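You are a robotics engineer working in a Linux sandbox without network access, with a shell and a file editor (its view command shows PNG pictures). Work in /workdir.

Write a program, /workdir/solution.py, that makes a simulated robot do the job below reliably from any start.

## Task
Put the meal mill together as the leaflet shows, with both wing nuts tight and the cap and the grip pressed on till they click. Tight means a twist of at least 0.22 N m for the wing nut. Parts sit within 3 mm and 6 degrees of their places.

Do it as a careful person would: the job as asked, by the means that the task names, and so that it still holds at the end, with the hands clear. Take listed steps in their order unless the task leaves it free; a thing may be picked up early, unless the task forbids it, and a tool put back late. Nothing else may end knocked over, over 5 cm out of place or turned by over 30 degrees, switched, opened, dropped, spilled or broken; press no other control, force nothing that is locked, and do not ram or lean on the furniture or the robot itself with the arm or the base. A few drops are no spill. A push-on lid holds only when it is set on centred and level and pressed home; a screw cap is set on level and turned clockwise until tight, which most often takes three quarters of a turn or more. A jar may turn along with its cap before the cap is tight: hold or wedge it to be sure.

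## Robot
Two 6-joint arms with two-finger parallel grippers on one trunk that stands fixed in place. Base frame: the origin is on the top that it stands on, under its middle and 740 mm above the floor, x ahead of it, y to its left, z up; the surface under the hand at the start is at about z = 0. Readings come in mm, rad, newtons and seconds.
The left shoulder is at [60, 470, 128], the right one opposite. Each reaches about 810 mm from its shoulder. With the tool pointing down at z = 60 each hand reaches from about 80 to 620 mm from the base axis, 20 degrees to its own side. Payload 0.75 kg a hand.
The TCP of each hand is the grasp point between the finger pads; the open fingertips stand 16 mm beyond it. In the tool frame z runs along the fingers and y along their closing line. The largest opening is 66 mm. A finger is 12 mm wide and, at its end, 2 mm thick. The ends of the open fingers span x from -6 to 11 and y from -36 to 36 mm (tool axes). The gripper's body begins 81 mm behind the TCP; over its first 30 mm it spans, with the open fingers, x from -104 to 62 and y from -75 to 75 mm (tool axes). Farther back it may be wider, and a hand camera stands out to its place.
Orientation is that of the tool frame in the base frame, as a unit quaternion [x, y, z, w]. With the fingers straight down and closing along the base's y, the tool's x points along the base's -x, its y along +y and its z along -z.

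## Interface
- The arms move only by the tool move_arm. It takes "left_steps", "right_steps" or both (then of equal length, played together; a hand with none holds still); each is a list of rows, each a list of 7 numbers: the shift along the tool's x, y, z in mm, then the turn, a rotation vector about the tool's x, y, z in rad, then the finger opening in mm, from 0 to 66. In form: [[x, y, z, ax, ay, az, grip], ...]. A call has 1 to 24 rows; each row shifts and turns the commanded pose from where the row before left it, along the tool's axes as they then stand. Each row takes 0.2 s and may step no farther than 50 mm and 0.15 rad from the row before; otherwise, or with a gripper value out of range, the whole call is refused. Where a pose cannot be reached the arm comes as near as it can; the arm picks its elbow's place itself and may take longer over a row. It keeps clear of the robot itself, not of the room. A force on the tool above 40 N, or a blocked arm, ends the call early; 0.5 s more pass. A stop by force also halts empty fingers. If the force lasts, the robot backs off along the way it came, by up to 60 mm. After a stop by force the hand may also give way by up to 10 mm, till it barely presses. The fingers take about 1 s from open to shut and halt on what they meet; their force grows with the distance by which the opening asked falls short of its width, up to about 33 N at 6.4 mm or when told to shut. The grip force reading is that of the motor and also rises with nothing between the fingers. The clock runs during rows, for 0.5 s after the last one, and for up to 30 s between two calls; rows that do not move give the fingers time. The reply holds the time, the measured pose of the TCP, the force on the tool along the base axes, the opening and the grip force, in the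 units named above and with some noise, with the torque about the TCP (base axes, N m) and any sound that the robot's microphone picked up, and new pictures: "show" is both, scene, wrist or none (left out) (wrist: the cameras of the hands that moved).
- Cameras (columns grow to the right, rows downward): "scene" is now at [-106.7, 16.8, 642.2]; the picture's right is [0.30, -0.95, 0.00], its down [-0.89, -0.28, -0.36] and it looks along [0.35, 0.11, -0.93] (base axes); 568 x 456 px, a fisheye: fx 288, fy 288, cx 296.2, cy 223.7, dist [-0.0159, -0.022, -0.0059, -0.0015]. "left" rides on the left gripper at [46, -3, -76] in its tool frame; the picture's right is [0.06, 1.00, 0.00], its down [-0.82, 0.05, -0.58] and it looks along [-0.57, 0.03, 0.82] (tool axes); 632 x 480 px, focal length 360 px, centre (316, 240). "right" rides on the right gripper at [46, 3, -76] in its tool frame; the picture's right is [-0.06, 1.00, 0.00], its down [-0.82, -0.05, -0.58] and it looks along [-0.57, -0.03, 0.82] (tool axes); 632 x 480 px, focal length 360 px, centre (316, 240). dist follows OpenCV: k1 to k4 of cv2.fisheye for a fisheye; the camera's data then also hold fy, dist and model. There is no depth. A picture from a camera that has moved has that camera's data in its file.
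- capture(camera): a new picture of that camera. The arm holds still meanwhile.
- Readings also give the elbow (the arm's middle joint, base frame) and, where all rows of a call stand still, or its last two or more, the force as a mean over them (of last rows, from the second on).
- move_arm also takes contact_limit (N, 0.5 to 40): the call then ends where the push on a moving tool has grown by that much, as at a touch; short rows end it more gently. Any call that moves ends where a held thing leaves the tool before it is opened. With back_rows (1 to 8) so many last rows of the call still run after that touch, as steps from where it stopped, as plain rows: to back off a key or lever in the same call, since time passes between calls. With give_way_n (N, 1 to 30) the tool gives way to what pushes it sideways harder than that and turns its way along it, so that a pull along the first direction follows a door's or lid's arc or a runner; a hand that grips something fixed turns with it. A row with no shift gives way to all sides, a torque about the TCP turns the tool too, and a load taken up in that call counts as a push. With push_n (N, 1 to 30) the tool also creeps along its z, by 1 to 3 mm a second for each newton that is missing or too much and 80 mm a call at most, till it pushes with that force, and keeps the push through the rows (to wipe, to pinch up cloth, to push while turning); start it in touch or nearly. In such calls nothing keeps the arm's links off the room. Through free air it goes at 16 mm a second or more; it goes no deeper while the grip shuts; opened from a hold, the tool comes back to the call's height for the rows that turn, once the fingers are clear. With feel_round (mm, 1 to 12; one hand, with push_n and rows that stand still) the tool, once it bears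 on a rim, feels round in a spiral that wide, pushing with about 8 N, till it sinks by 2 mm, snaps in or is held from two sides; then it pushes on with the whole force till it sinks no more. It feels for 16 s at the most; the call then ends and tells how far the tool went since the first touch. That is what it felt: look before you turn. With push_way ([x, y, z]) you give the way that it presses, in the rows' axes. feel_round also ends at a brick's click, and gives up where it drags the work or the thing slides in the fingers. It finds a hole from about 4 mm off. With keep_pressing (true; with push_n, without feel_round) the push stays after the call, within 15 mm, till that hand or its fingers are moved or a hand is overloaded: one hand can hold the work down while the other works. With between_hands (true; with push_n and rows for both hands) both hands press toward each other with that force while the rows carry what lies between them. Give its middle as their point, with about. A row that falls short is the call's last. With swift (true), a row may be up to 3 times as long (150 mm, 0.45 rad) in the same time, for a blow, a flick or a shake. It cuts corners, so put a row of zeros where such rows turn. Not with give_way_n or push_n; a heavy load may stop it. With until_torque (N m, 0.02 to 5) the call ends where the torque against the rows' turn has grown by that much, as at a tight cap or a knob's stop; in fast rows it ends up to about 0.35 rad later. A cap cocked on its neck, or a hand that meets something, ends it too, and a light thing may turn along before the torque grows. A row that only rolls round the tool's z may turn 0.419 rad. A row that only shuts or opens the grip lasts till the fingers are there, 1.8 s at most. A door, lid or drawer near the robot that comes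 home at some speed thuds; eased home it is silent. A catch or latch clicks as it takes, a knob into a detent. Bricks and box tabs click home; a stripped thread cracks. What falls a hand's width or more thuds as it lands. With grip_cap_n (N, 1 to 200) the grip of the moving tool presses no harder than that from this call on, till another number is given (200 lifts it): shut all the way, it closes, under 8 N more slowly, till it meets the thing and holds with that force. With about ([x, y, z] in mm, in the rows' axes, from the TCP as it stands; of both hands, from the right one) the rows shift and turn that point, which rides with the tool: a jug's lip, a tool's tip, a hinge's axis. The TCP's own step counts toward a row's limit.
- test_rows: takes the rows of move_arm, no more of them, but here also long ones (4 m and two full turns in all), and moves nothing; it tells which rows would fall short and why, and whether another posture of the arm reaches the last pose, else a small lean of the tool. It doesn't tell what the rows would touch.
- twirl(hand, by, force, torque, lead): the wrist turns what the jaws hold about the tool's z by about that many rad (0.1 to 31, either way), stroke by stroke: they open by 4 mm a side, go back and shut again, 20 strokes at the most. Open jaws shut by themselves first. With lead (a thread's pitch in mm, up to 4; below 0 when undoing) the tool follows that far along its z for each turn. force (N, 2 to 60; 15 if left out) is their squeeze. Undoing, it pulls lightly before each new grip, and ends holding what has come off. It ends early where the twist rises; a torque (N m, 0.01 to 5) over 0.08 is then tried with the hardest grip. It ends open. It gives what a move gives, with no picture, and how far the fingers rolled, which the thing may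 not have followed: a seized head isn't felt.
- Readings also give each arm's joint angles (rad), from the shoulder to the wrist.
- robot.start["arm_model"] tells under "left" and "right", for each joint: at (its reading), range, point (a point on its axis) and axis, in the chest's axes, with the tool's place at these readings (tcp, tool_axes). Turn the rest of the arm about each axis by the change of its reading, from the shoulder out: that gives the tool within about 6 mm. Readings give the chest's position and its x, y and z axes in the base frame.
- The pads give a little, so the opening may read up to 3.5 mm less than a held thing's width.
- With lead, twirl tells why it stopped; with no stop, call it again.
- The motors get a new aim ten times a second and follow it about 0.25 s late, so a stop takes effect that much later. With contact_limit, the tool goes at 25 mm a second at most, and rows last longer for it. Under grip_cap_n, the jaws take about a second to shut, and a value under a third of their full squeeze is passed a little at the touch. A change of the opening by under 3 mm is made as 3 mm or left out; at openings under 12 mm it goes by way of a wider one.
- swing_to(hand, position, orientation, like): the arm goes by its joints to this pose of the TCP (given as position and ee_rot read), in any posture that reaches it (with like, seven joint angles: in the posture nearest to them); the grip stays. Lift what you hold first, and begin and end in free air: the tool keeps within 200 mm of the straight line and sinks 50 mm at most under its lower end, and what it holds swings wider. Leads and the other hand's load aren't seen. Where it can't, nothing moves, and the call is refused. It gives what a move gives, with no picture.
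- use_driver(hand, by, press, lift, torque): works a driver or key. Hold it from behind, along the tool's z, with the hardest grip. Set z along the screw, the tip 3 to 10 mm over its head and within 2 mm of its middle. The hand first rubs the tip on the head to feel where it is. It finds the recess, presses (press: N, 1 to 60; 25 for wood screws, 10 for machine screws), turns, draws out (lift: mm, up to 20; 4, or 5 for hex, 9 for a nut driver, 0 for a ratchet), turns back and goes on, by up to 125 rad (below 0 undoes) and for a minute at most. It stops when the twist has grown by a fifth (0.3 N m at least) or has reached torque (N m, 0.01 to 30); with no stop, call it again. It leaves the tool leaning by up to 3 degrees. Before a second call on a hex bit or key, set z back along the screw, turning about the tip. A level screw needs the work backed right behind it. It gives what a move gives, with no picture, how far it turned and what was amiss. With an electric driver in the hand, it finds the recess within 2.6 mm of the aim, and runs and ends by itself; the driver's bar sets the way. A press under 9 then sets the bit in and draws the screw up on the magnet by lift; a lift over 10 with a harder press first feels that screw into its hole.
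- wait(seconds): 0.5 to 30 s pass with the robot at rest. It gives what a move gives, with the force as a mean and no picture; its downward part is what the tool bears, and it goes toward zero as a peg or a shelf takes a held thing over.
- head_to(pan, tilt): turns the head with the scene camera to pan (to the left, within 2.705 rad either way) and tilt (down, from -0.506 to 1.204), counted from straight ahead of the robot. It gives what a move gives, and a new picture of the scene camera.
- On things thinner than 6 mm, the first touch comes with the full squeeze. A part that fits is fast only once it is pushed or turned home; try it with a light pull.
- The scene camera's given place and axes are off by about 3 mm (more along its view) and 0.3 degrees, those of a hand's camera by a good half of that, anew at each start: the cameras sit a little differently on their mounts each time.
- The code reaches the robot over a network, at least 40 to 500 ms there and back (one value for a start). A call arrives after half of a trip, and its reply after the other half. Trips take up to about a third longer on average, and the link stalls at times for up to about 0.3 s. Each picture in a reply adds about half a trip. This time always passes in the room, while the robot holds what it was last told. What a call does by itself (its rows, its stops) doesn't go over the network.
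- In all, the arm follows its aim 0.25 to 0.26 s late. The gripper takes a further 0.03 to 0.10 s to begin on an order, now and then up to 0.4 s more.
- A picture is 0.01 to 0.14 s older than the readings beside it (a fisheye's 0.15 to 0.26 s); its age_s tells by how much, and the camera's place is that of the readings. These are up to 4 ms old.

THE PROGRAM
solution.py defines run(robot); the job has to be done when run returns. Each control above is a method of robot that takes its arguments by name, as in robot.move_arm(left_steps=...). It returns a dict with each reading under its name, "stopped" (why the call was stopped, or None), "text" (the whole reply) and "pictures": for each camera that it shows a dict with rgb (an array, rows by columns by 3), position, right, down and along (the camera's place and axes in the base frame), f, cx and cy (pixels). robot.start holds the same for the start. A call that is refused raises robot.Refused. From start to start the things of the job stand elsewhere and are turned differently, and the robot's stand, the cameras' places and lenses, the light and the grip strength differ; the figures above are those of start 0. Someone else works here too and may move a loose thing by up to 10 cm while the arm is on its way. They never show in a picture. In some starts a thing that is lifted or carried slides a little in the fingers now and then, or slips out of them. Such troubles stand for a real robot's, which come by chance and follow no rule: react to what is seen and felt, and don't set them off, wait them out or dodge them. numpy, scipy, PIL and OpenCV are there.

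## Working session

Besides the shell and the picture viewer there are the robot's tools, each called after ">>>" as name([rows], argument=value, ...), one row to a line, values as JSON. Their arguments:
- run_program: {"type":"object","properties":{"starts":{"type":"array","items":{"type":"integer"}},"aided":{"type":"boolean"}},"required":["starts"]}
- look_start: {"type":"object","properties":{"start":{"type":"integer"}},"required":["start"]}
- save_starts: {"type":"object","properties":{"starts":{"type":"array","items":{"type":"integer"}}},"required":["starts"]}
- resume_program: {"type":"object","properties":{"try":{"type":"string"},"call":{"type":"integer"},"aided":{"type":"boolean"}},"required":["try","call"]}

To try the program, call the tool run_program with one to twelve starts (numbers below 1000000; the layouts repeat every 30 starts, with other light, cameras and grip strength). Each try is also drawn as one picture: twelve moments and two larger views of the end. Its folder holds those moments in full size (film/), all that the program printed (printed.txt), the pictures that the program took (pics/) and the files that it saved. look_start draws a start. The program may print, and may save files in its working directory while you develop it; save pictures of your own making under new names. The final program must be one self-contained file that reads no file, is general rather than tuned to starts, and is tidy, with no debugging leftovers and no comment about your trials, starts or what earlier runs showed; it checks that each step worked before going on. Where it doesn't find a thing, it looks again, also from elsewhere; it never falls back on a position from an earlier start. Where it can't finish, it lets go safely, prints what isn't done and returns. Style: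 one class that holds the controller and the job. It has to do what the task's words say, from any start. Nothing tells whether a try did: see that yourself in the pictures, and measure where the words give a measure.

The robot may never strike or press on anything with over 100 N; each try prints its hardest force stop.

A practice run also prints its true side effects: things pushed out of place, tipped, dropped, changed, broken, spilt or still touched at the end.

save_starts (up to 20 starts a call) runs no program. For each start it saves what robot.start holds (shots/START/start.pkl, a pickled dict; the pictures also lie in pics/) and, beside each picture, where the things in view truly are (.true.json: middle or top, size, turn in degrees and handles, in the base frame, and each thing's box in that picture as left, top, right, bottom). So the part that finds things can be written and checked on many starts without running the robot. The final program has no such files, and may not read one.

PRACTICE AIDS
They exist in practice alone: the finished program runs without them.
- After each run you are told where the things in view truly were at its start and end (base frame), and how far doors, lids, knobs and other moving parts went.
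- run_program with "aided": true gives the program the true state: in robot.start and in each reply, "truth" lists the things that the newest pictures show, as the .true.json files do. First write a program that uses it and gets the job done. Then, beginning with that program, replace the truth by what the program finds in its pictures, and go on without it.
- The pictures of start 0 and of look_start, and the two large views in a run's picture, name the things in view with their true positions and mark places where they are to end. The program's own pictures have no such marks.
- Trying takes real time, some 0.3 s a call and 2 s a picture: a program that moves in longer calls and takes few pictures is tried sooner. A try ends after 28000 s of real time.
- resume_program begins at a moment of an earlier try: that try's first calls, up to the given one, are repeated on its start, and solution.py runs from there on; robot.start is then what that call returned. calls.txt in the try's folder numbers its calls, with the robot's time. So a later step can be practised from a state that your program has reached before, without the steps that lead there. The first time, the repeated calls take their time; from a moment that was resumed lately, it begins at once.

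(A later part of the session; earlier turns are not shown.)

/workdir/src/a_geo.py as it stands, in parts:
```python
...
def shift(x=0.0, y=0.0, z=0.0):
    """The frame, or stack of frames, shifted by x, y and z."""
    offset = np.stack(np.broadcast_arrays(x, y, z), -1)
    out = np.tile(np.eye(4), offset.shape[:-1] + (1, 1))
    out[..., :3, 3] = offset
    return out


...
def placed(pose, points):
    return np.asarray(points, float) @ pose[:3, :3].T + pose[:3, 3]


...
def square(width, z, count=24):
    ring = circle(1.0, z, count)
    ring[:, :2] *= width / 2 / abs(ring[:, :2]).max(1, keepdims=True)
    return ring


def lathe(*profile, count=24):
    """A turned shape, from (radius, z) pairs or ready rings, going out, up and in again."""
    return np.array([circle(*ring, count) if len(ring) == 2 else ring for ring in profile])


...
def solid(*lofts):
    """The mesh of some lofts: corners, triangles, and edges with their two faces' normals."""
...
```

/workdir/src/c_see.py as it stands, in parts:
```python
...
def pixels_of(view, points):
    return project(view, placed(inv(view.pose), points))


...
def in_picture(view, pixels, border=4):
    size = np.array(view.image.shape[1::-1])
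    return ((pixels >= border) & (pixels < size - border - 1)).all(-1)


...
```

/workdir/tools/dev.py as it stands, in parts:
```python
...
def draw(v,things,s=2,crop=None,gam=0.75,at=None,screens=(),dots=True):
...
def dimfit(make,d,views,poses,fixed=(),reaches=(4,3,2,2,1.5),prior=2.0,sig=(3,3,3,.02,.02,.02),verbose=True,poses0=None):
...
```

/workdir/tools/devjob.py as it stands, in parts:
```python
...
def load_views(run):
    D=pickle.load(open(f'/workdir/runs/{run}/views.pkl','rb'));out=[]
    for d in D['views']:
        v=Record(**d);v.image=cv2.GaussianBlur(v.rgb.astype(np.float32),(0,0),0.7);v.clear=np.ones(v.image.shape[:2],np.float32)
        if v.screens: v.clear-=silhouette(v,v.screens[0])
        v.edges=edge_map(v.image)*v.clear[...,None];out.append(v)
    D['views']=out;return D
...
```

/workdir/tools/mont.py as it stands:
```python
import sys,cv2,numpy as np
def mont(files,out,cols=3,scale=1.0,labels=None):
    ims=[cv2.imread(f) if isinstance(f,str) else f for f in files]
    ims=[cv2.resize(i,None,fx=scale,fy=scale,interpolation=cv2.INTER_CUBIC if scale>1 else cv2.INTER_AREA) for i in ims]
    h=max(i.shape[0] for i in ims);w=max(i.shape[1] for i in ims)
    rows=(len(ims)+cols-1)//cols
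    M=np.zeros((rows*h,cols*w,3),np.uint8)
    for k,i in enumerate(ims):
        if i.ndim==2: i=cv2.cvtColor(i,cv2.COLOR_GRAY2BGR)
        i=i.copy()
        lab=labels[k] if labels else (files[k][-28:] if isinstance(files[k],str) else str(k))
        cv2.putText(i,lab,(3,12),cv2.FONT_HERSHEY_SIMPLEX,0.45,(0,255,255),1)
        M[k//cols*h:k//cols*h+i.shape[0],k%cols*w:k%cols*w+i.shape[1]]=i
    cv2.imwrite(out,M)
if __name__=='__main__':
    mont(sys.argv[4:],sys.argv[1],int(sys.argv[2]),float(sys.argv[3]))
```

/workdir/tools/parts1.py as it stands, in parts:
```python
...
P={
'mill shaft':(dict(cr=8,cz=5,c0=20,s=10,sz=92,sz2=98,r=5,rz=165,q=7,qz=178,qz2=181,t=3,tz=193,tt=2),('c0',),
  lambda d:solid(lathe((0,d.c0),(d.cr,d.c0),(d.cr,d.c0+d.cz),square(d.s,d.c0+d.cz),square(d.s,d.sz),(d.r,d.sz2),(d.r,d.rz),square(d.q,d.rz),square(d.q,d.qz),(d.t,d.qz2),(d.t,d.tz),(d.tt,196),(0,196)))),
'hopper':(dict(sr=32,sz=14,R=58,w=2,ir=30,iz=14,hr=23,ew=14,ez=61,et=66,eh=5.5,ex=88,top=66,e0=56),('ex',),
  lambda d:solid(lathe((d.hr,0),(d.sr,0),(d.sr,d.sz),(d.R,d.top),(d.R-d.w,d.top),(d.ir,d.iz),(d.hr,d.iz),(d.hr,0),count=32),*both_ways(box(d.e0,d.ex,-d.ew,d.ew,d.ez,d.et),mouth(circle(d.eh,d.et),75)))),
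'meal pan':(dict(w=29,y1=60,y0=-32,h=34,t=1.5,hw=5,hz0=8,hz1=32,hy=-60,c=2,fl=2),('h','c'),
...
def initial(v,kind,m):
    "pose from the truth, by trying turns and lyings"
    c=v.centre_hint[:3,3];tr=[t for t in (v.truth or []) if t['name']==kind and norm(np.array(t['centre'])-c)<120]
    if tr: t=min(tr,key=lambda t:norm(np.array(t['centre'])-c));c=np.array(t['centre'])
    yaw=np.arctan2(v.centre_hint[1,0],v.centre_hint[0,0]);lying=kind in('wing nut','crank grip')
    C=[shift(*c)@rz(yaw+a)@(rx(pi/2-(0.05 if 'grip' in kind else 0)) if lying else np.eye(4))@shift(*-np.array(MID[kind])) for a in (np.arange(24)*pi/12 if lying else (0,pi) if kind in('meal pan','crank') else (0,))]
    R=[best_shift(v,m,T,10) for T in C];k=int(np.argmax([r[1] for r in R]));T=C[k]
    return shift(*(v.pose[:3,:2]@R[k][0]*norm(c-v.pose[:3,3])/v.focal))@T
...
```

View /workdir/view/b.png

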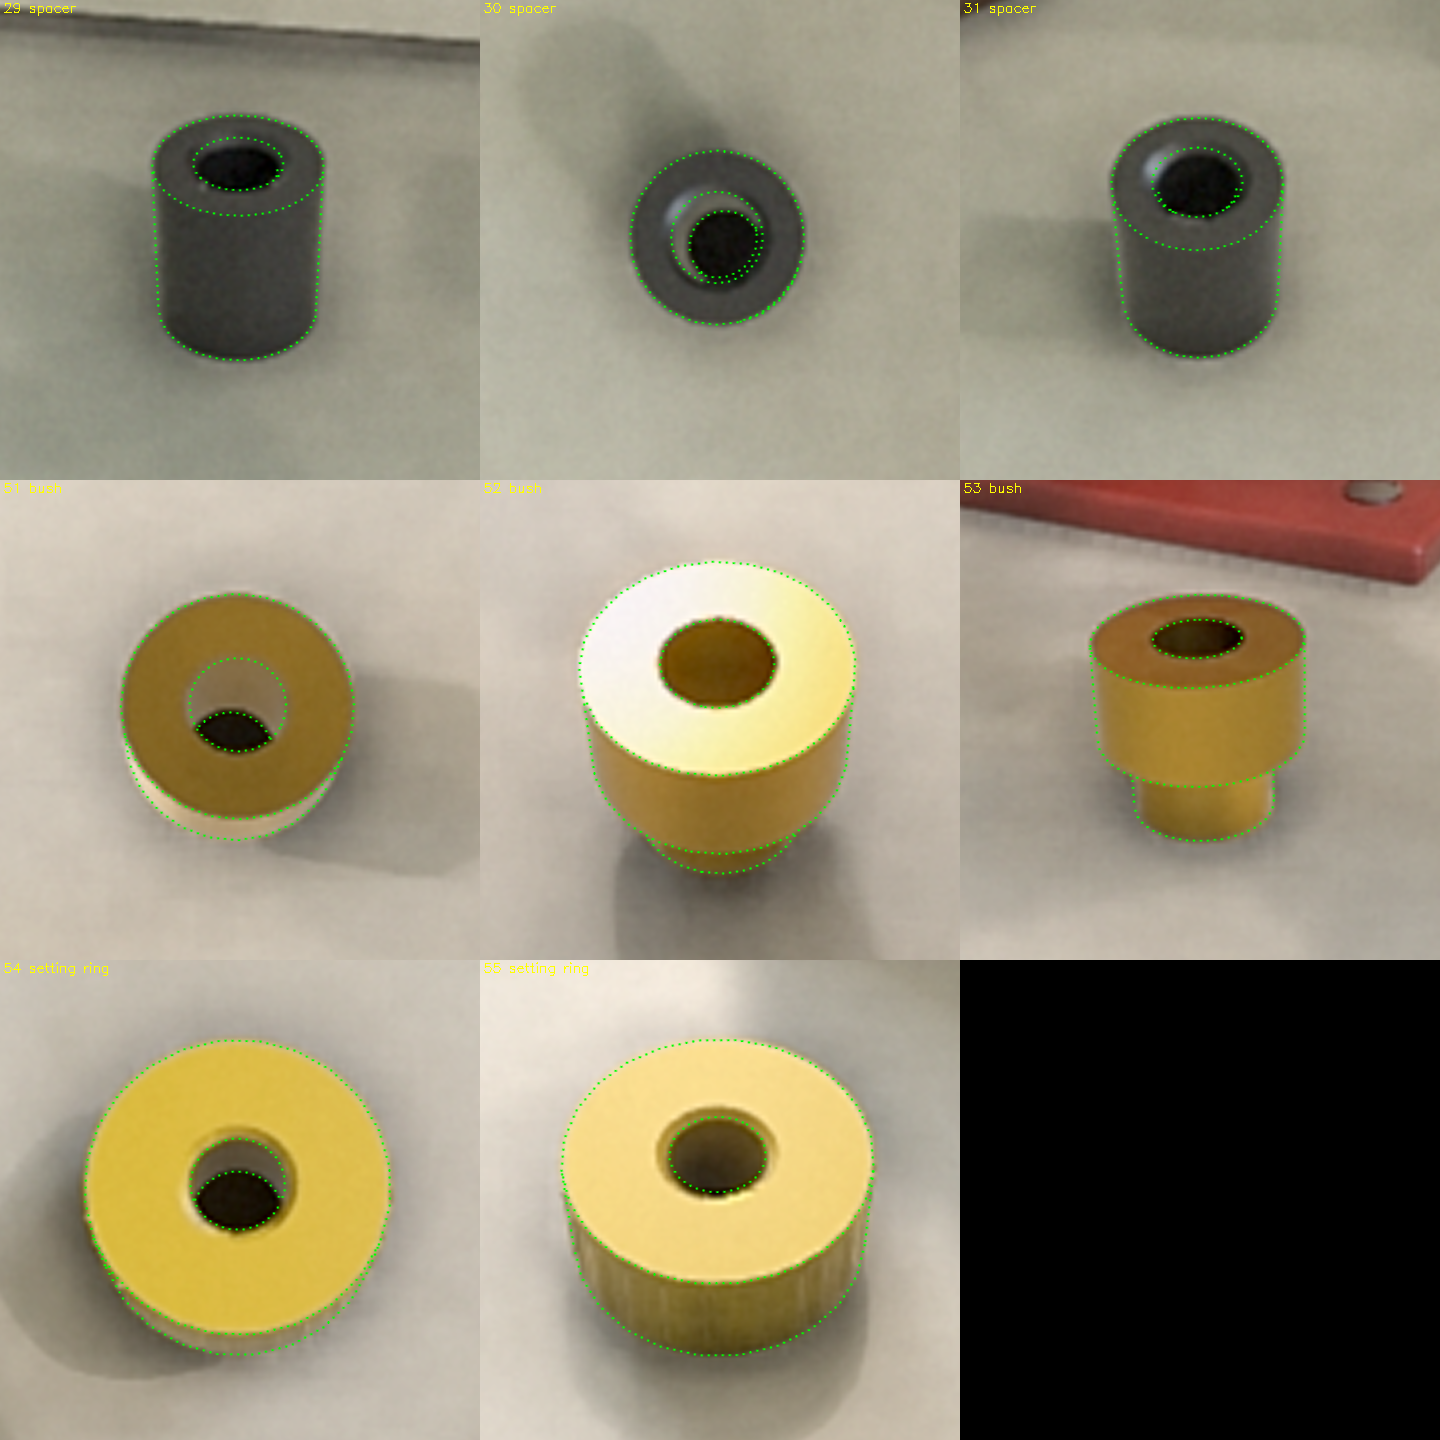

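View /workdir/view/c.png

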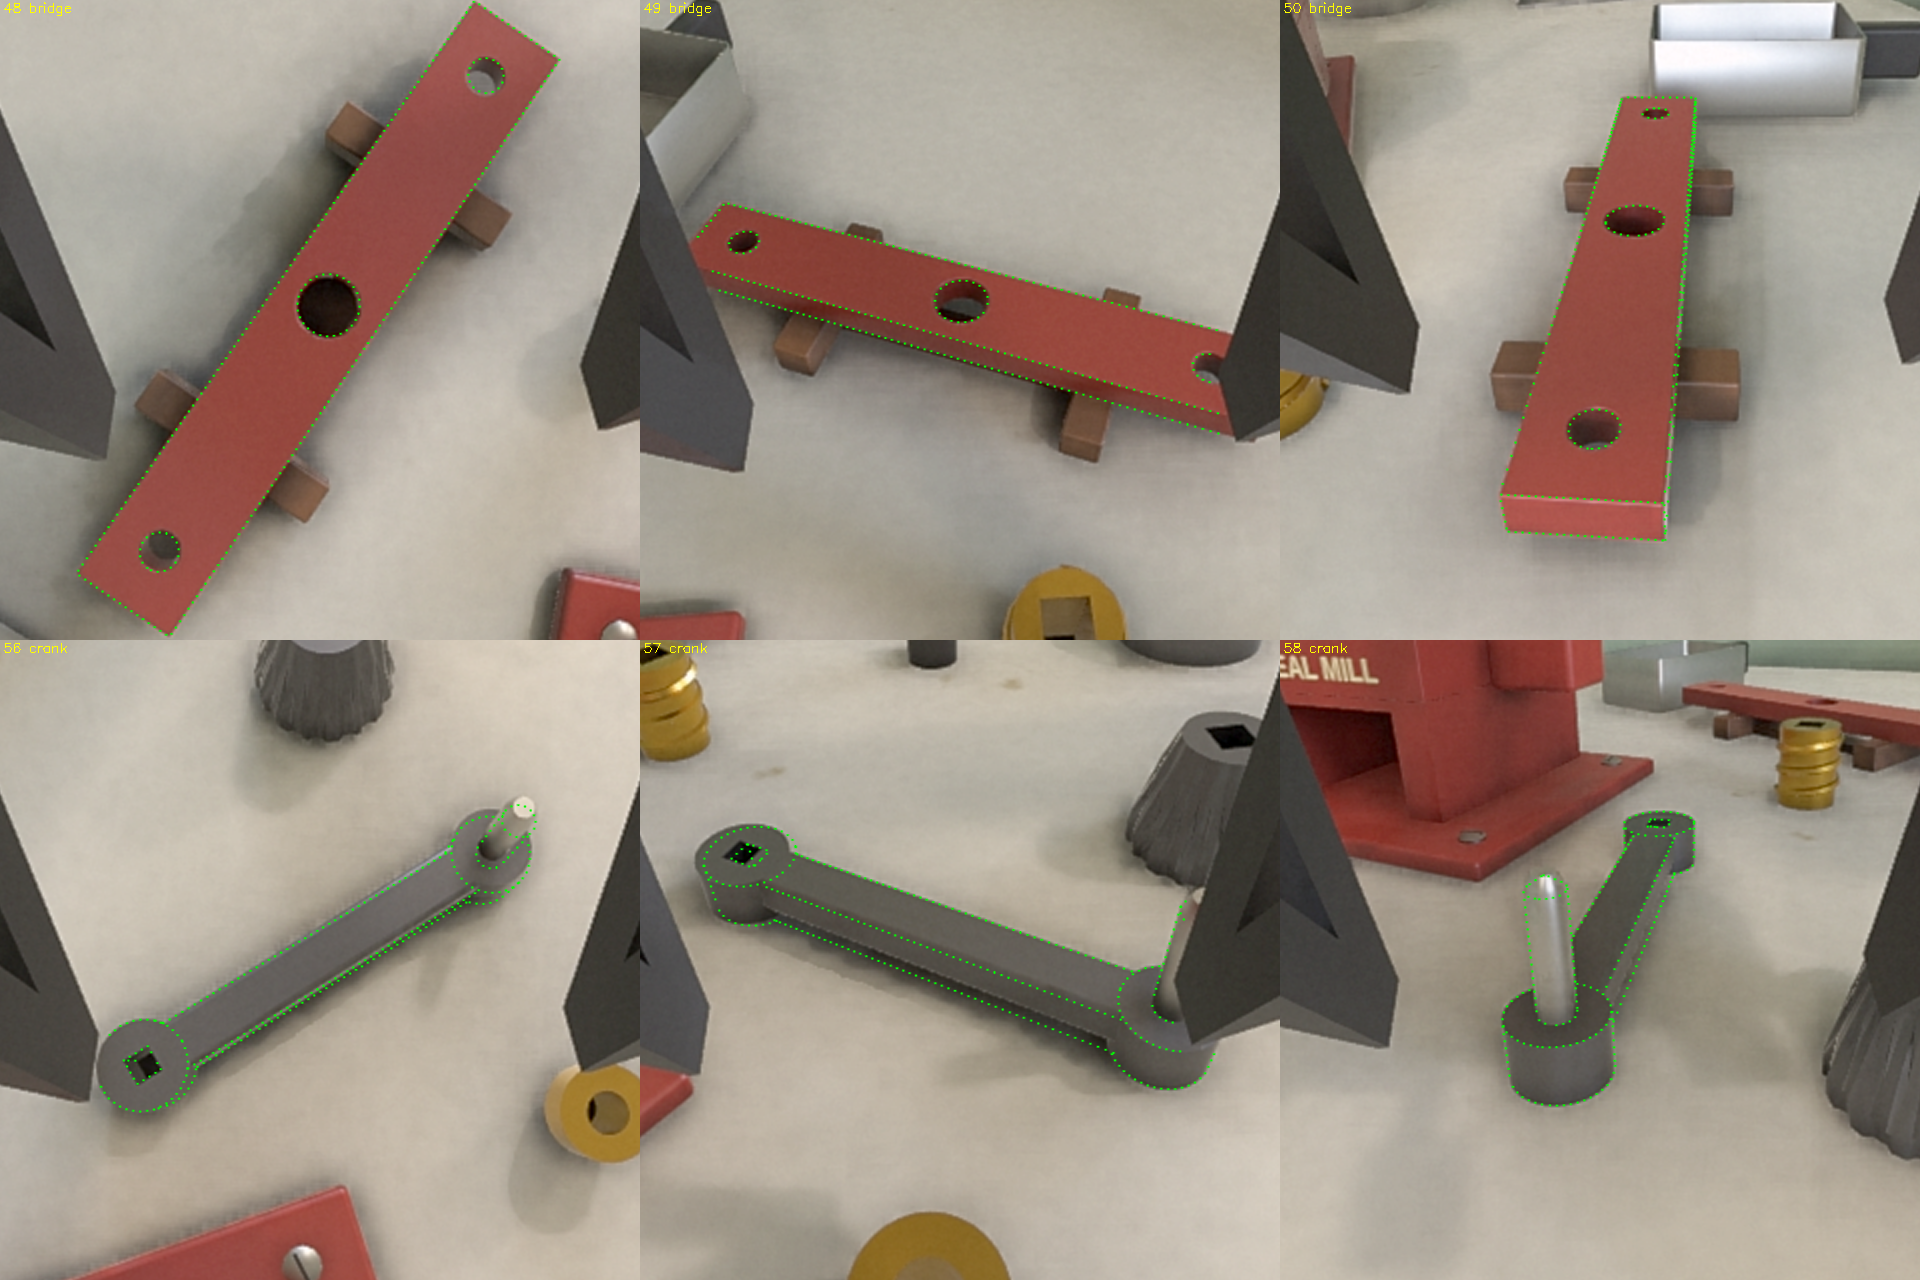

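View /workdir/view/a.png

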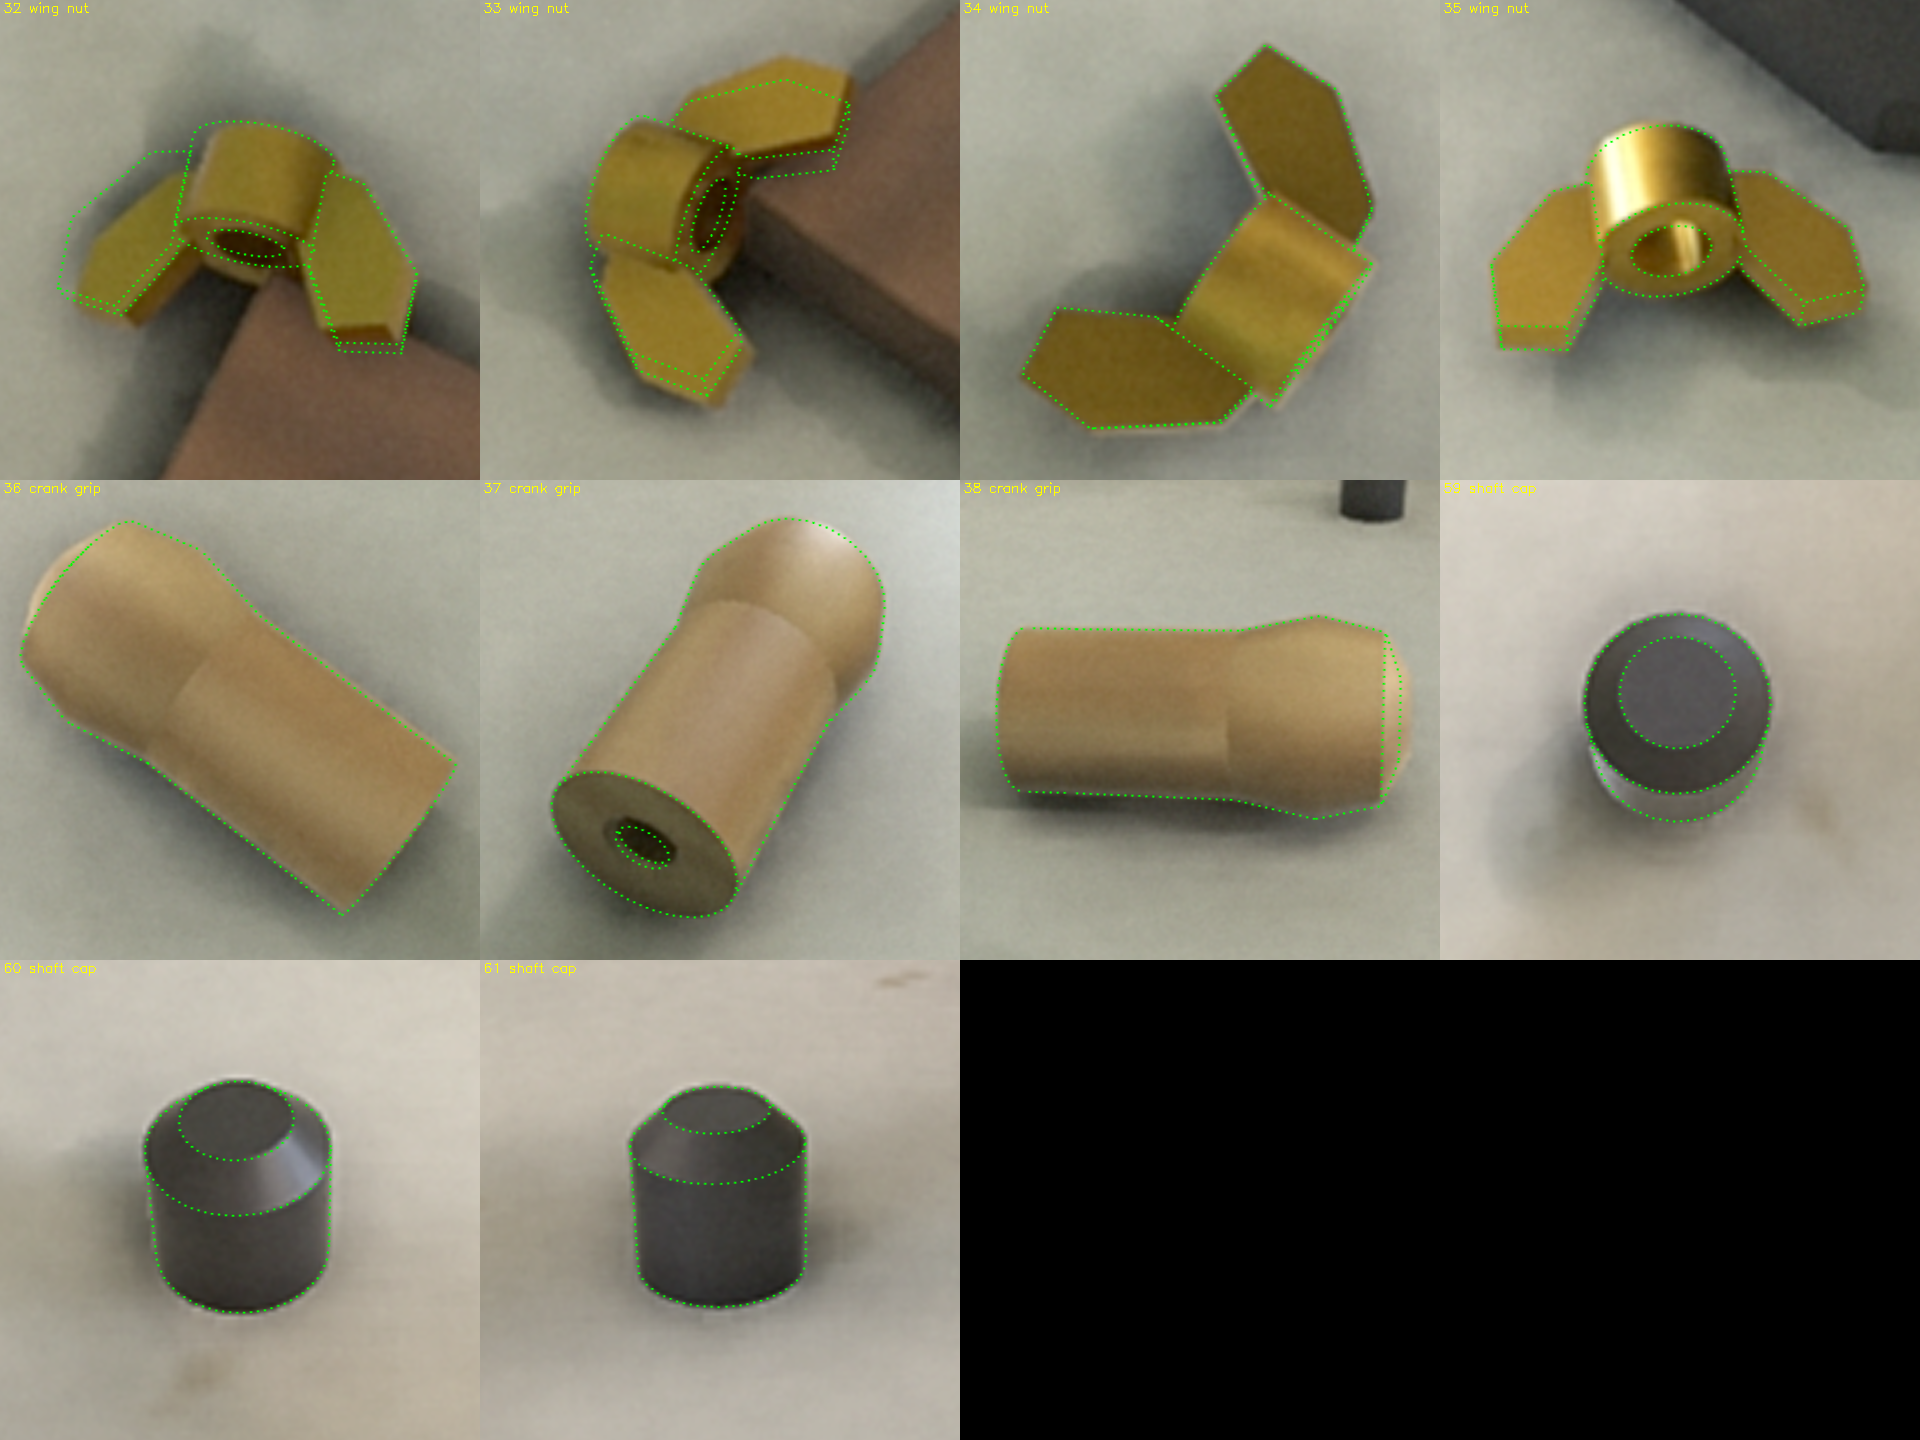

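```bash
cd /workdir; python - <<'E'
import sys
sys.path[:0]=['/workdir/tools']
from parts1 import *
for r in ('012_start5','012_start20'):
    try:
        D=load_views(r);print(r,[(v.n,v.tag) for v in D['views'] if v.tag!='cal'])
    except Exception as e: print(r,e)
D=load_views('012_start20');V=[v for v in D['views'] if v.tag=='crank']
d,fixed,make=P['crank'];d.update(hz=14,pz=14,z0=6,z1=13.5,w=7,s=7.4)
make=lambda d:solid(lathe((0,0),(d.hr,0),(d.hr,d.hz),square(d.s,d.hz),square(d.s,0)),box(8,d.L-7,-d.w,d.w,d.z0,d.z1),lathe((0,0),(d.pr,0),(d.pr,d.pz),(d.pin,d.pz),(d.pin,d.tz),(d.tip,d.top),(0,d.top))+(d.L,0,0))
d.update(tz=43,top=46)
m=make(Record(**d));T=[initial(v,'crank',m) for v in V]
d,T2=dimfit(make,d,V,T,(),reaches=(5,4,3,2,2,1.5),prior=1,sig=(1,1,1,.01,.01,.02))
m=make(Record(**d))
mont([draw(v,[Record(mesh=m,pose=t)],2.5,(800,600)) for v,t in zip(V,T2)],'view/a.png',2,1)
print(V[0].truth)
E
```

```text
012_start5 [Errno 2] No such file or directory: '/workdir/runs/012_start5/views.pkl'
012_start20 [(0, 'scene'), (19, 'meal pan'), (20, 'mill shaft'), (21, 'mill shaft'), (22, 'mill shaft'), (23, 'mill shaft'), (24, 'mill shaft'), (25, 'hopper'), (26, 'hopper'), (27, 'hopper'), (28, 'hopper'), (29, 'spacer'), (30, 'spacer'), (31, 'spacer'), (32, 'wing nut'), (33, 'wing nut'), (34, 'wing nut'), (35, 'wing nut'), (36, 'crank grip'), (37, 'crank grip'), (38, 'crank grip'), (39, 'cone burr'), (40, 'cone burr'), (41, 'cone burr'), (42, 'ring burr'), (43, 'ring burr'), (44, 'ring burr'), (45, 'feed worm'), (46, 'feed worm'), (47, 'feed worm'), (48, 'bridge'), (49, 'bridge'), (50, 'bridge'), (51, 'bush'), (52, 'bush'), (53, 'bush'), (54, 'setting ring'), (55, 'setting ring'), (56, 'crank'), (57, 'crank'), (58, 'crank'), (59, 'shaft cap'), (60, 'shaft cap'), (61, 'shaft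 cap')]
L=110.53(0.35) hr=11.92(0.09) hz=14.96(0.27) pr=11.00(0.07) pz=14.23(0.15) w=7.00(0.05) z0=4.98(0.19) z1=13.03(0.18) s=7.20(0.20) pin=3.82(0.07) tip=2.46(0.12) tz=43.01(0.65) top=45.97(0.32)
fit [0.8  0.61 0.7 ]
[{'name': 'meal pan', 'centre': [587.0, -5.0, 17.0], 'size': [58.0, 120.0, 34.0], 'yaw': 70.0, 'tilt': 0, 'foot_top_z': [0.0, 34.0]}, {'name': 'mill shaft', 'centre': [157.0, 138.0, 104.0], 'size': [16.0, 16.0, 196.0], 'yaw': -85.0, 'tilt': 0, 'foot_top_z': [6.0, 202.0]}, {'name': 'cone burr', 'centre': [224.0, -207.0, 17.0], 'size': [41.0, 41.0, 34.0], 'yaw': -129.0, 'tilt': 0, 'foot_top_z': [0.0, 34.0]}, {'name': 'ring burr', 'centre': [290.0, -325.0, 14.0], 'size': [58.0, 72.0, 28.0], 'yaw': -23.0, 'tilt': 0, 'foot_top_z': [0.0, 28.0]}, {'name': 'feed worm', 'centre': [385.0, -140.0, 16.0], 'size': [23.0, 23.0, 32.0], 'yaw': -1.0, 'tilt': 0, 'foot_top_z': [0.0, 32.0]}, {'name': 'hopper', 'centre': [410.0, 236.0, 33.0], 'size': [176.0, 116.0, 66.0], 'yaw': -94.0, 'tilt': 0, 'foot_top_z': [0.0, 66.0]}, {'name': 'spacer', 'centre': [452.0, 415.0, 10.0], 'size': [18.0, 18.0, 20.0], 'yaw': -67.0, 'tilt': 0, 'foot_top_z': [0.0, 20.0]}, {'name': 'spacer', 'centre': [164.0, 231.0, 10.0], 'size': [18.0, 18.0, 20.0], 'yaw': 122.0, 'tilt': 0, 'foot_top_z': [0.0, 20.0]}, {'name': 'bridge', 'centre': [480.0, -123.0, 17.0], 'size': [180.0, 28.0, 10.0], 'yaw': -113.0, 'tilt': 0, 'foot_top_z': [12.0, 22.0]}, {'name': 'bush', 'centre': [198.0, -63.0, 11.0], 'size': [24.0, 24.0, 22.0], 'yaw': 29.0, 'tilt': 0, 'foot_top_z': [0.0, 22.0]}, {'name': 'setting ring', 'centre': [212.0, -407.0, 7.0], 'size': [32.0, 32.0, 14.0], 'yaw': -176.0, 'tilt': 0, 'foot_top_z': [0.0, 14.0]}, {'name': 'crank', 'centre': [252.0, -124.0, 23.0], 'size': [133.0, 24.0, 45.0], 'yaw': -166.0, 'tilt':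 0, 'foot_top_z': [0.0, 45.0]}, {'name': 'wing nut', 'centre': [308.0, 341.0, 10.0], 'size': [38.0, 16.0, 21.0], 'yaw': -67.0, 'tilt': 79, 'foot_top_z': [-8.0, 27.0]}, {'name': 'wing nut', 'centre': [184.0, 405.0, 8.0], 'size': [38.0, 16.0, 21.0], 'yaw': 102.0, 'tilt': 90, 'foot_top_z': [0.0, 16.0]}, {'name': 'crank grip', 'centre': [327.0, 484.0, 15.0], 'size': [31.0, 31.0, 60.0], 'yaw': 70.0, 'tilt': 87, 'foot_top_z': [-2.0, 32.0]}, {'name': 'shaft cap', 'centre': [358.0, -243.0, 10.0], 'size': [20.0, 20.0, 20.0], 'yaw': -64.0, 'tilt': 0, 'foot_top_z': [0.0, 20.0]}]
```

View /workdir/view/a.png

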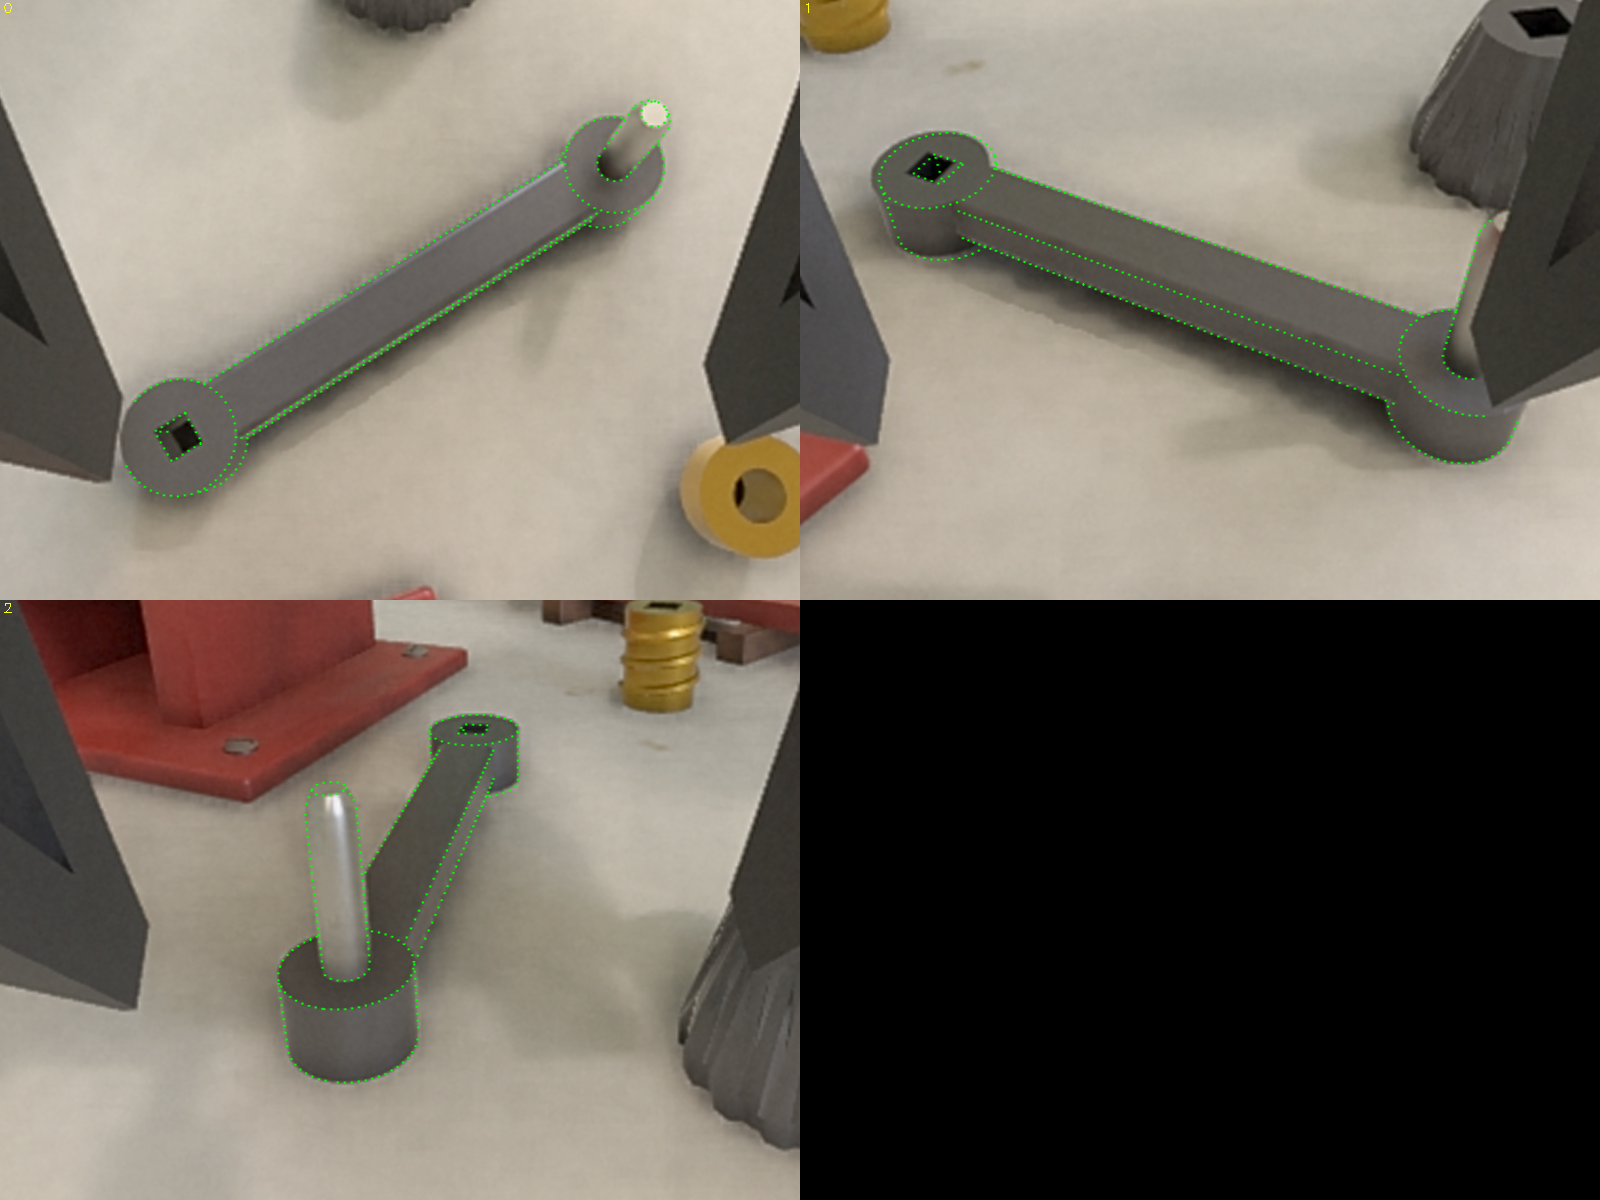

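```bash
cd /workdir; python - <<'E'
import sys
sys.path[:0]=['/workdir/tools']
from parts1 import *
D=load_views('012_start20');V=[]
for v in D['views'][1:]:
    tr=[t for t in (v.truth or []) if t['name']=='meal pan']
    if not tr: continue
    c=np.array(tr[0]['centre']);u=pixels_of(v,c[None]);z=placed(inv(v.pose),c[None])[0,2]
    if 0<z<520 and in_picture(v,u,30)[0] and v.clear[int(u[0,1]),int(u[0,0])]: v.centre_hint=shift(*c)@rz(radians(tr[0]['yaw']));V.append(v);print(v.n,c,z)
d,fixed,make=P['meal pan'];m=make(Record(**d));T=[initial(v,'meal pan',m) for v in V]
T=[v.centre_hint@shift(z=-17) for v in V]
d,T2=dimfit(make,d,V,T,fixed,reaches=(8,6,5,4,3,2,2,1.5),prior=3,sig=(1,1,1,.01,.01,.02))
m=make(Record(**d))
mont([draw(v,[Record(mesh=m,pose=t)],3,(480,400)) for v,t in zip(V,T2)][:12],'view/a.png',4,1,[str(v.n) for v in V])
E
```

```text
3 [548.  30.  17.] 432.3460900409516
4 [548.  30.  17.] 321.5705108111772
5 [548.  30.  17.] 408.3892900389991
10 [548.  30.  17.] 448.7997534146026
11 [548.  30.  17.] 496.64242942750946
13 [548.  30.  17.] 481.4843174762425
15 [548.  30.  17.] 368.96205569062977
16 [548.  30.  17.] 371.7634922180227
17 [548.  30.  17.] 375.8691001995343
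19 [587.  -5.  17.] 222.4655343296027
26 [587.  -5.  17.] 464.14703532126475
28 [587.  -5.  17.] 476.76818162573085
47 [587.  -5.  17.] 379.85242958042284
48 [587.  -5.  17.] 180.7607887410488
49 [587.  -5.  17.] 283.4585637590676
50 [587.  -5.  17.] 322.8786018406155
53 [587.  -5.  17.] 492.87043819118827
58 [587.  -5.  17.] 514.4704603148841
w=27.01(0.08) y1=58.98(0.29) y0=-26.22(0.30) t=-0.84(0.07) hw=4.60(0.12) hz0=9.45(0.27) hz1=31.90(0.19) hy=-58.14(0.35) fl=1.16(0.12)
fit [0.64 0.59 0.66 0.63 0.53 0.64 0.69 0.65 0.68 0.34 0.45 0.29 0.5  0.17 0.32 0.68 0.36 0.56]
```

View /workdir/view/a.png

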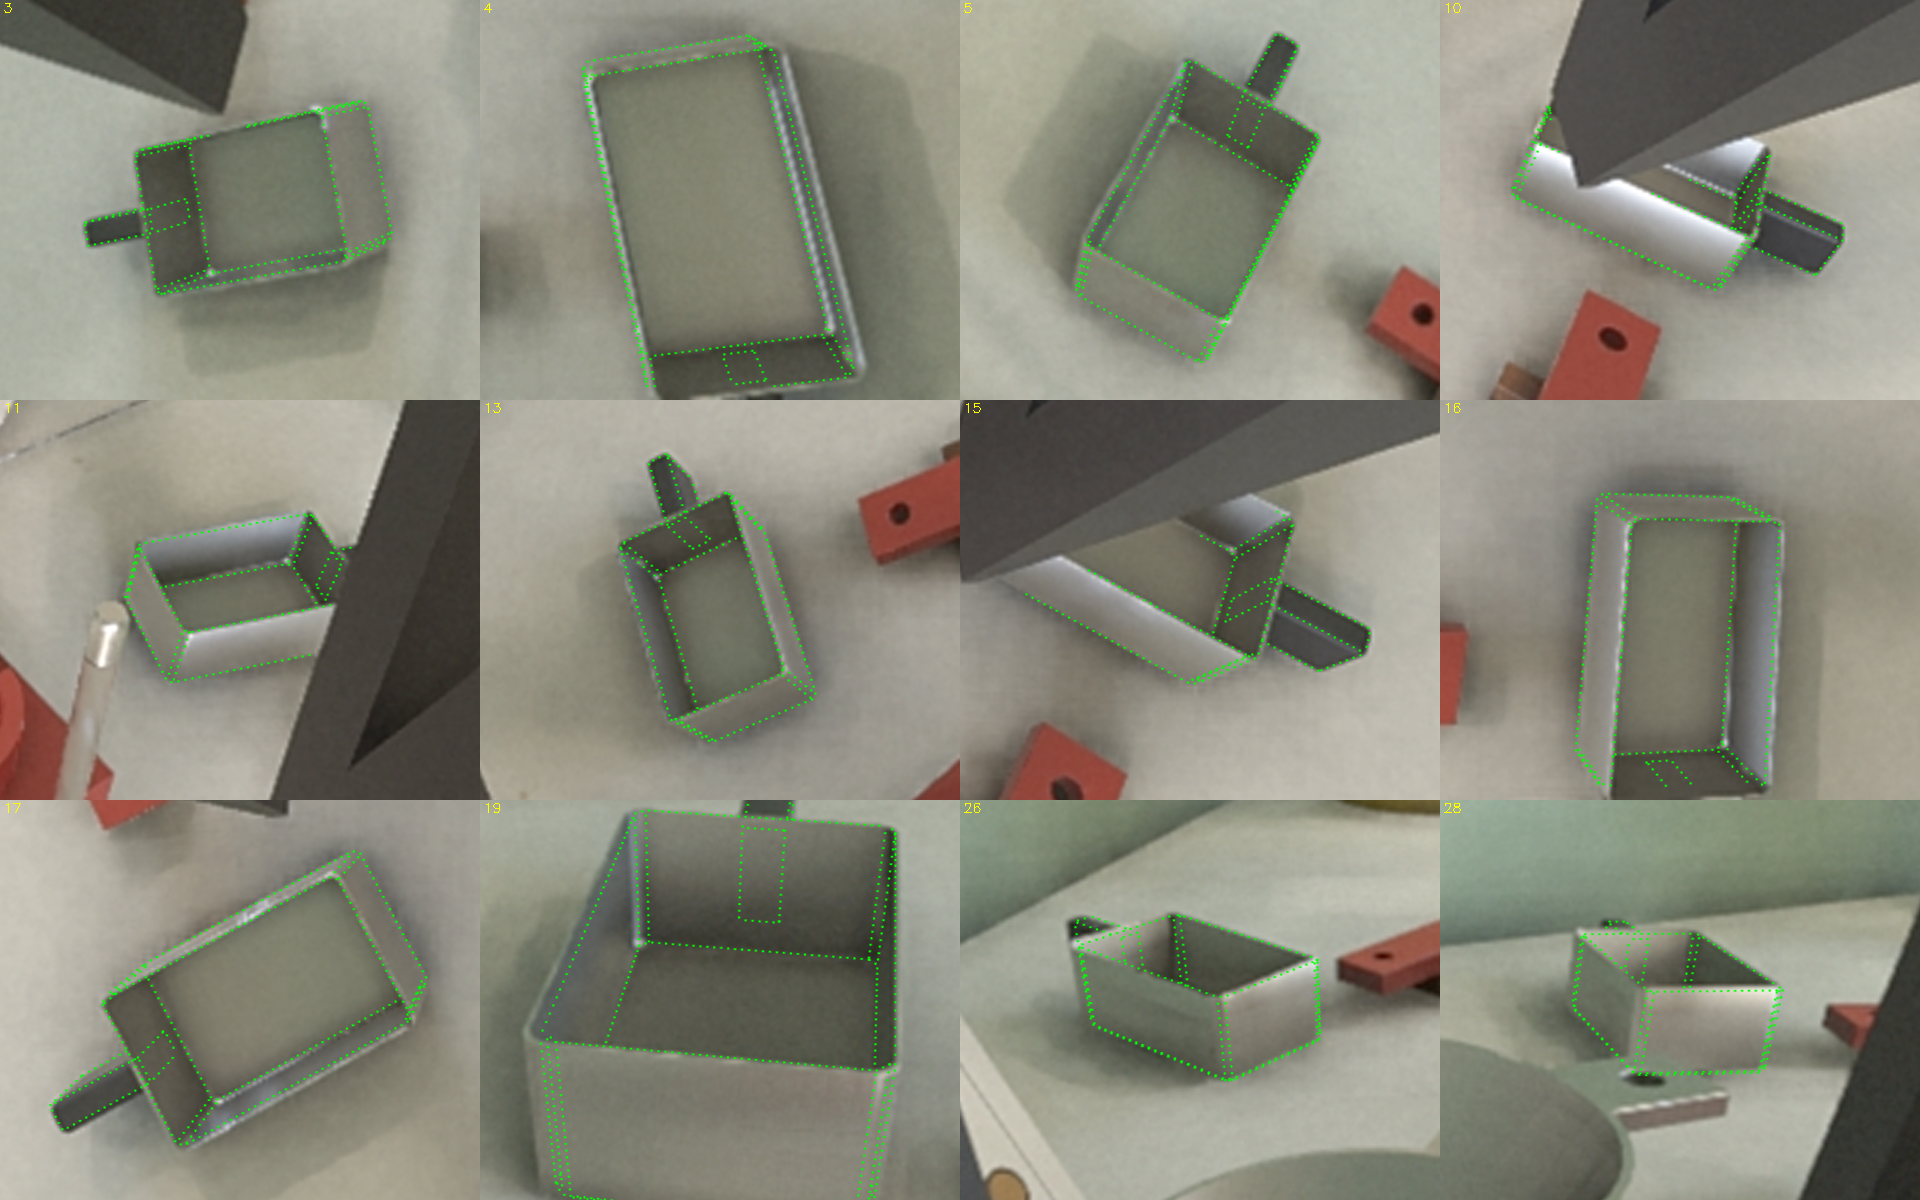

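```bash
cd /workdir; ls shots | wc -l; python - <<'E'
import sys
sys.path[:0]=['/workdir/tools']
from mont import *
ims=[cv2.imread(f'shots/{s}/pics/000_{"left" if s%2 else "right"}.png')[::-1,::-1] for s in range(30)]
mont(ims,'view/a.png',6,0.5,[str(s) for s in range(30)])
E
```

```text
30
```

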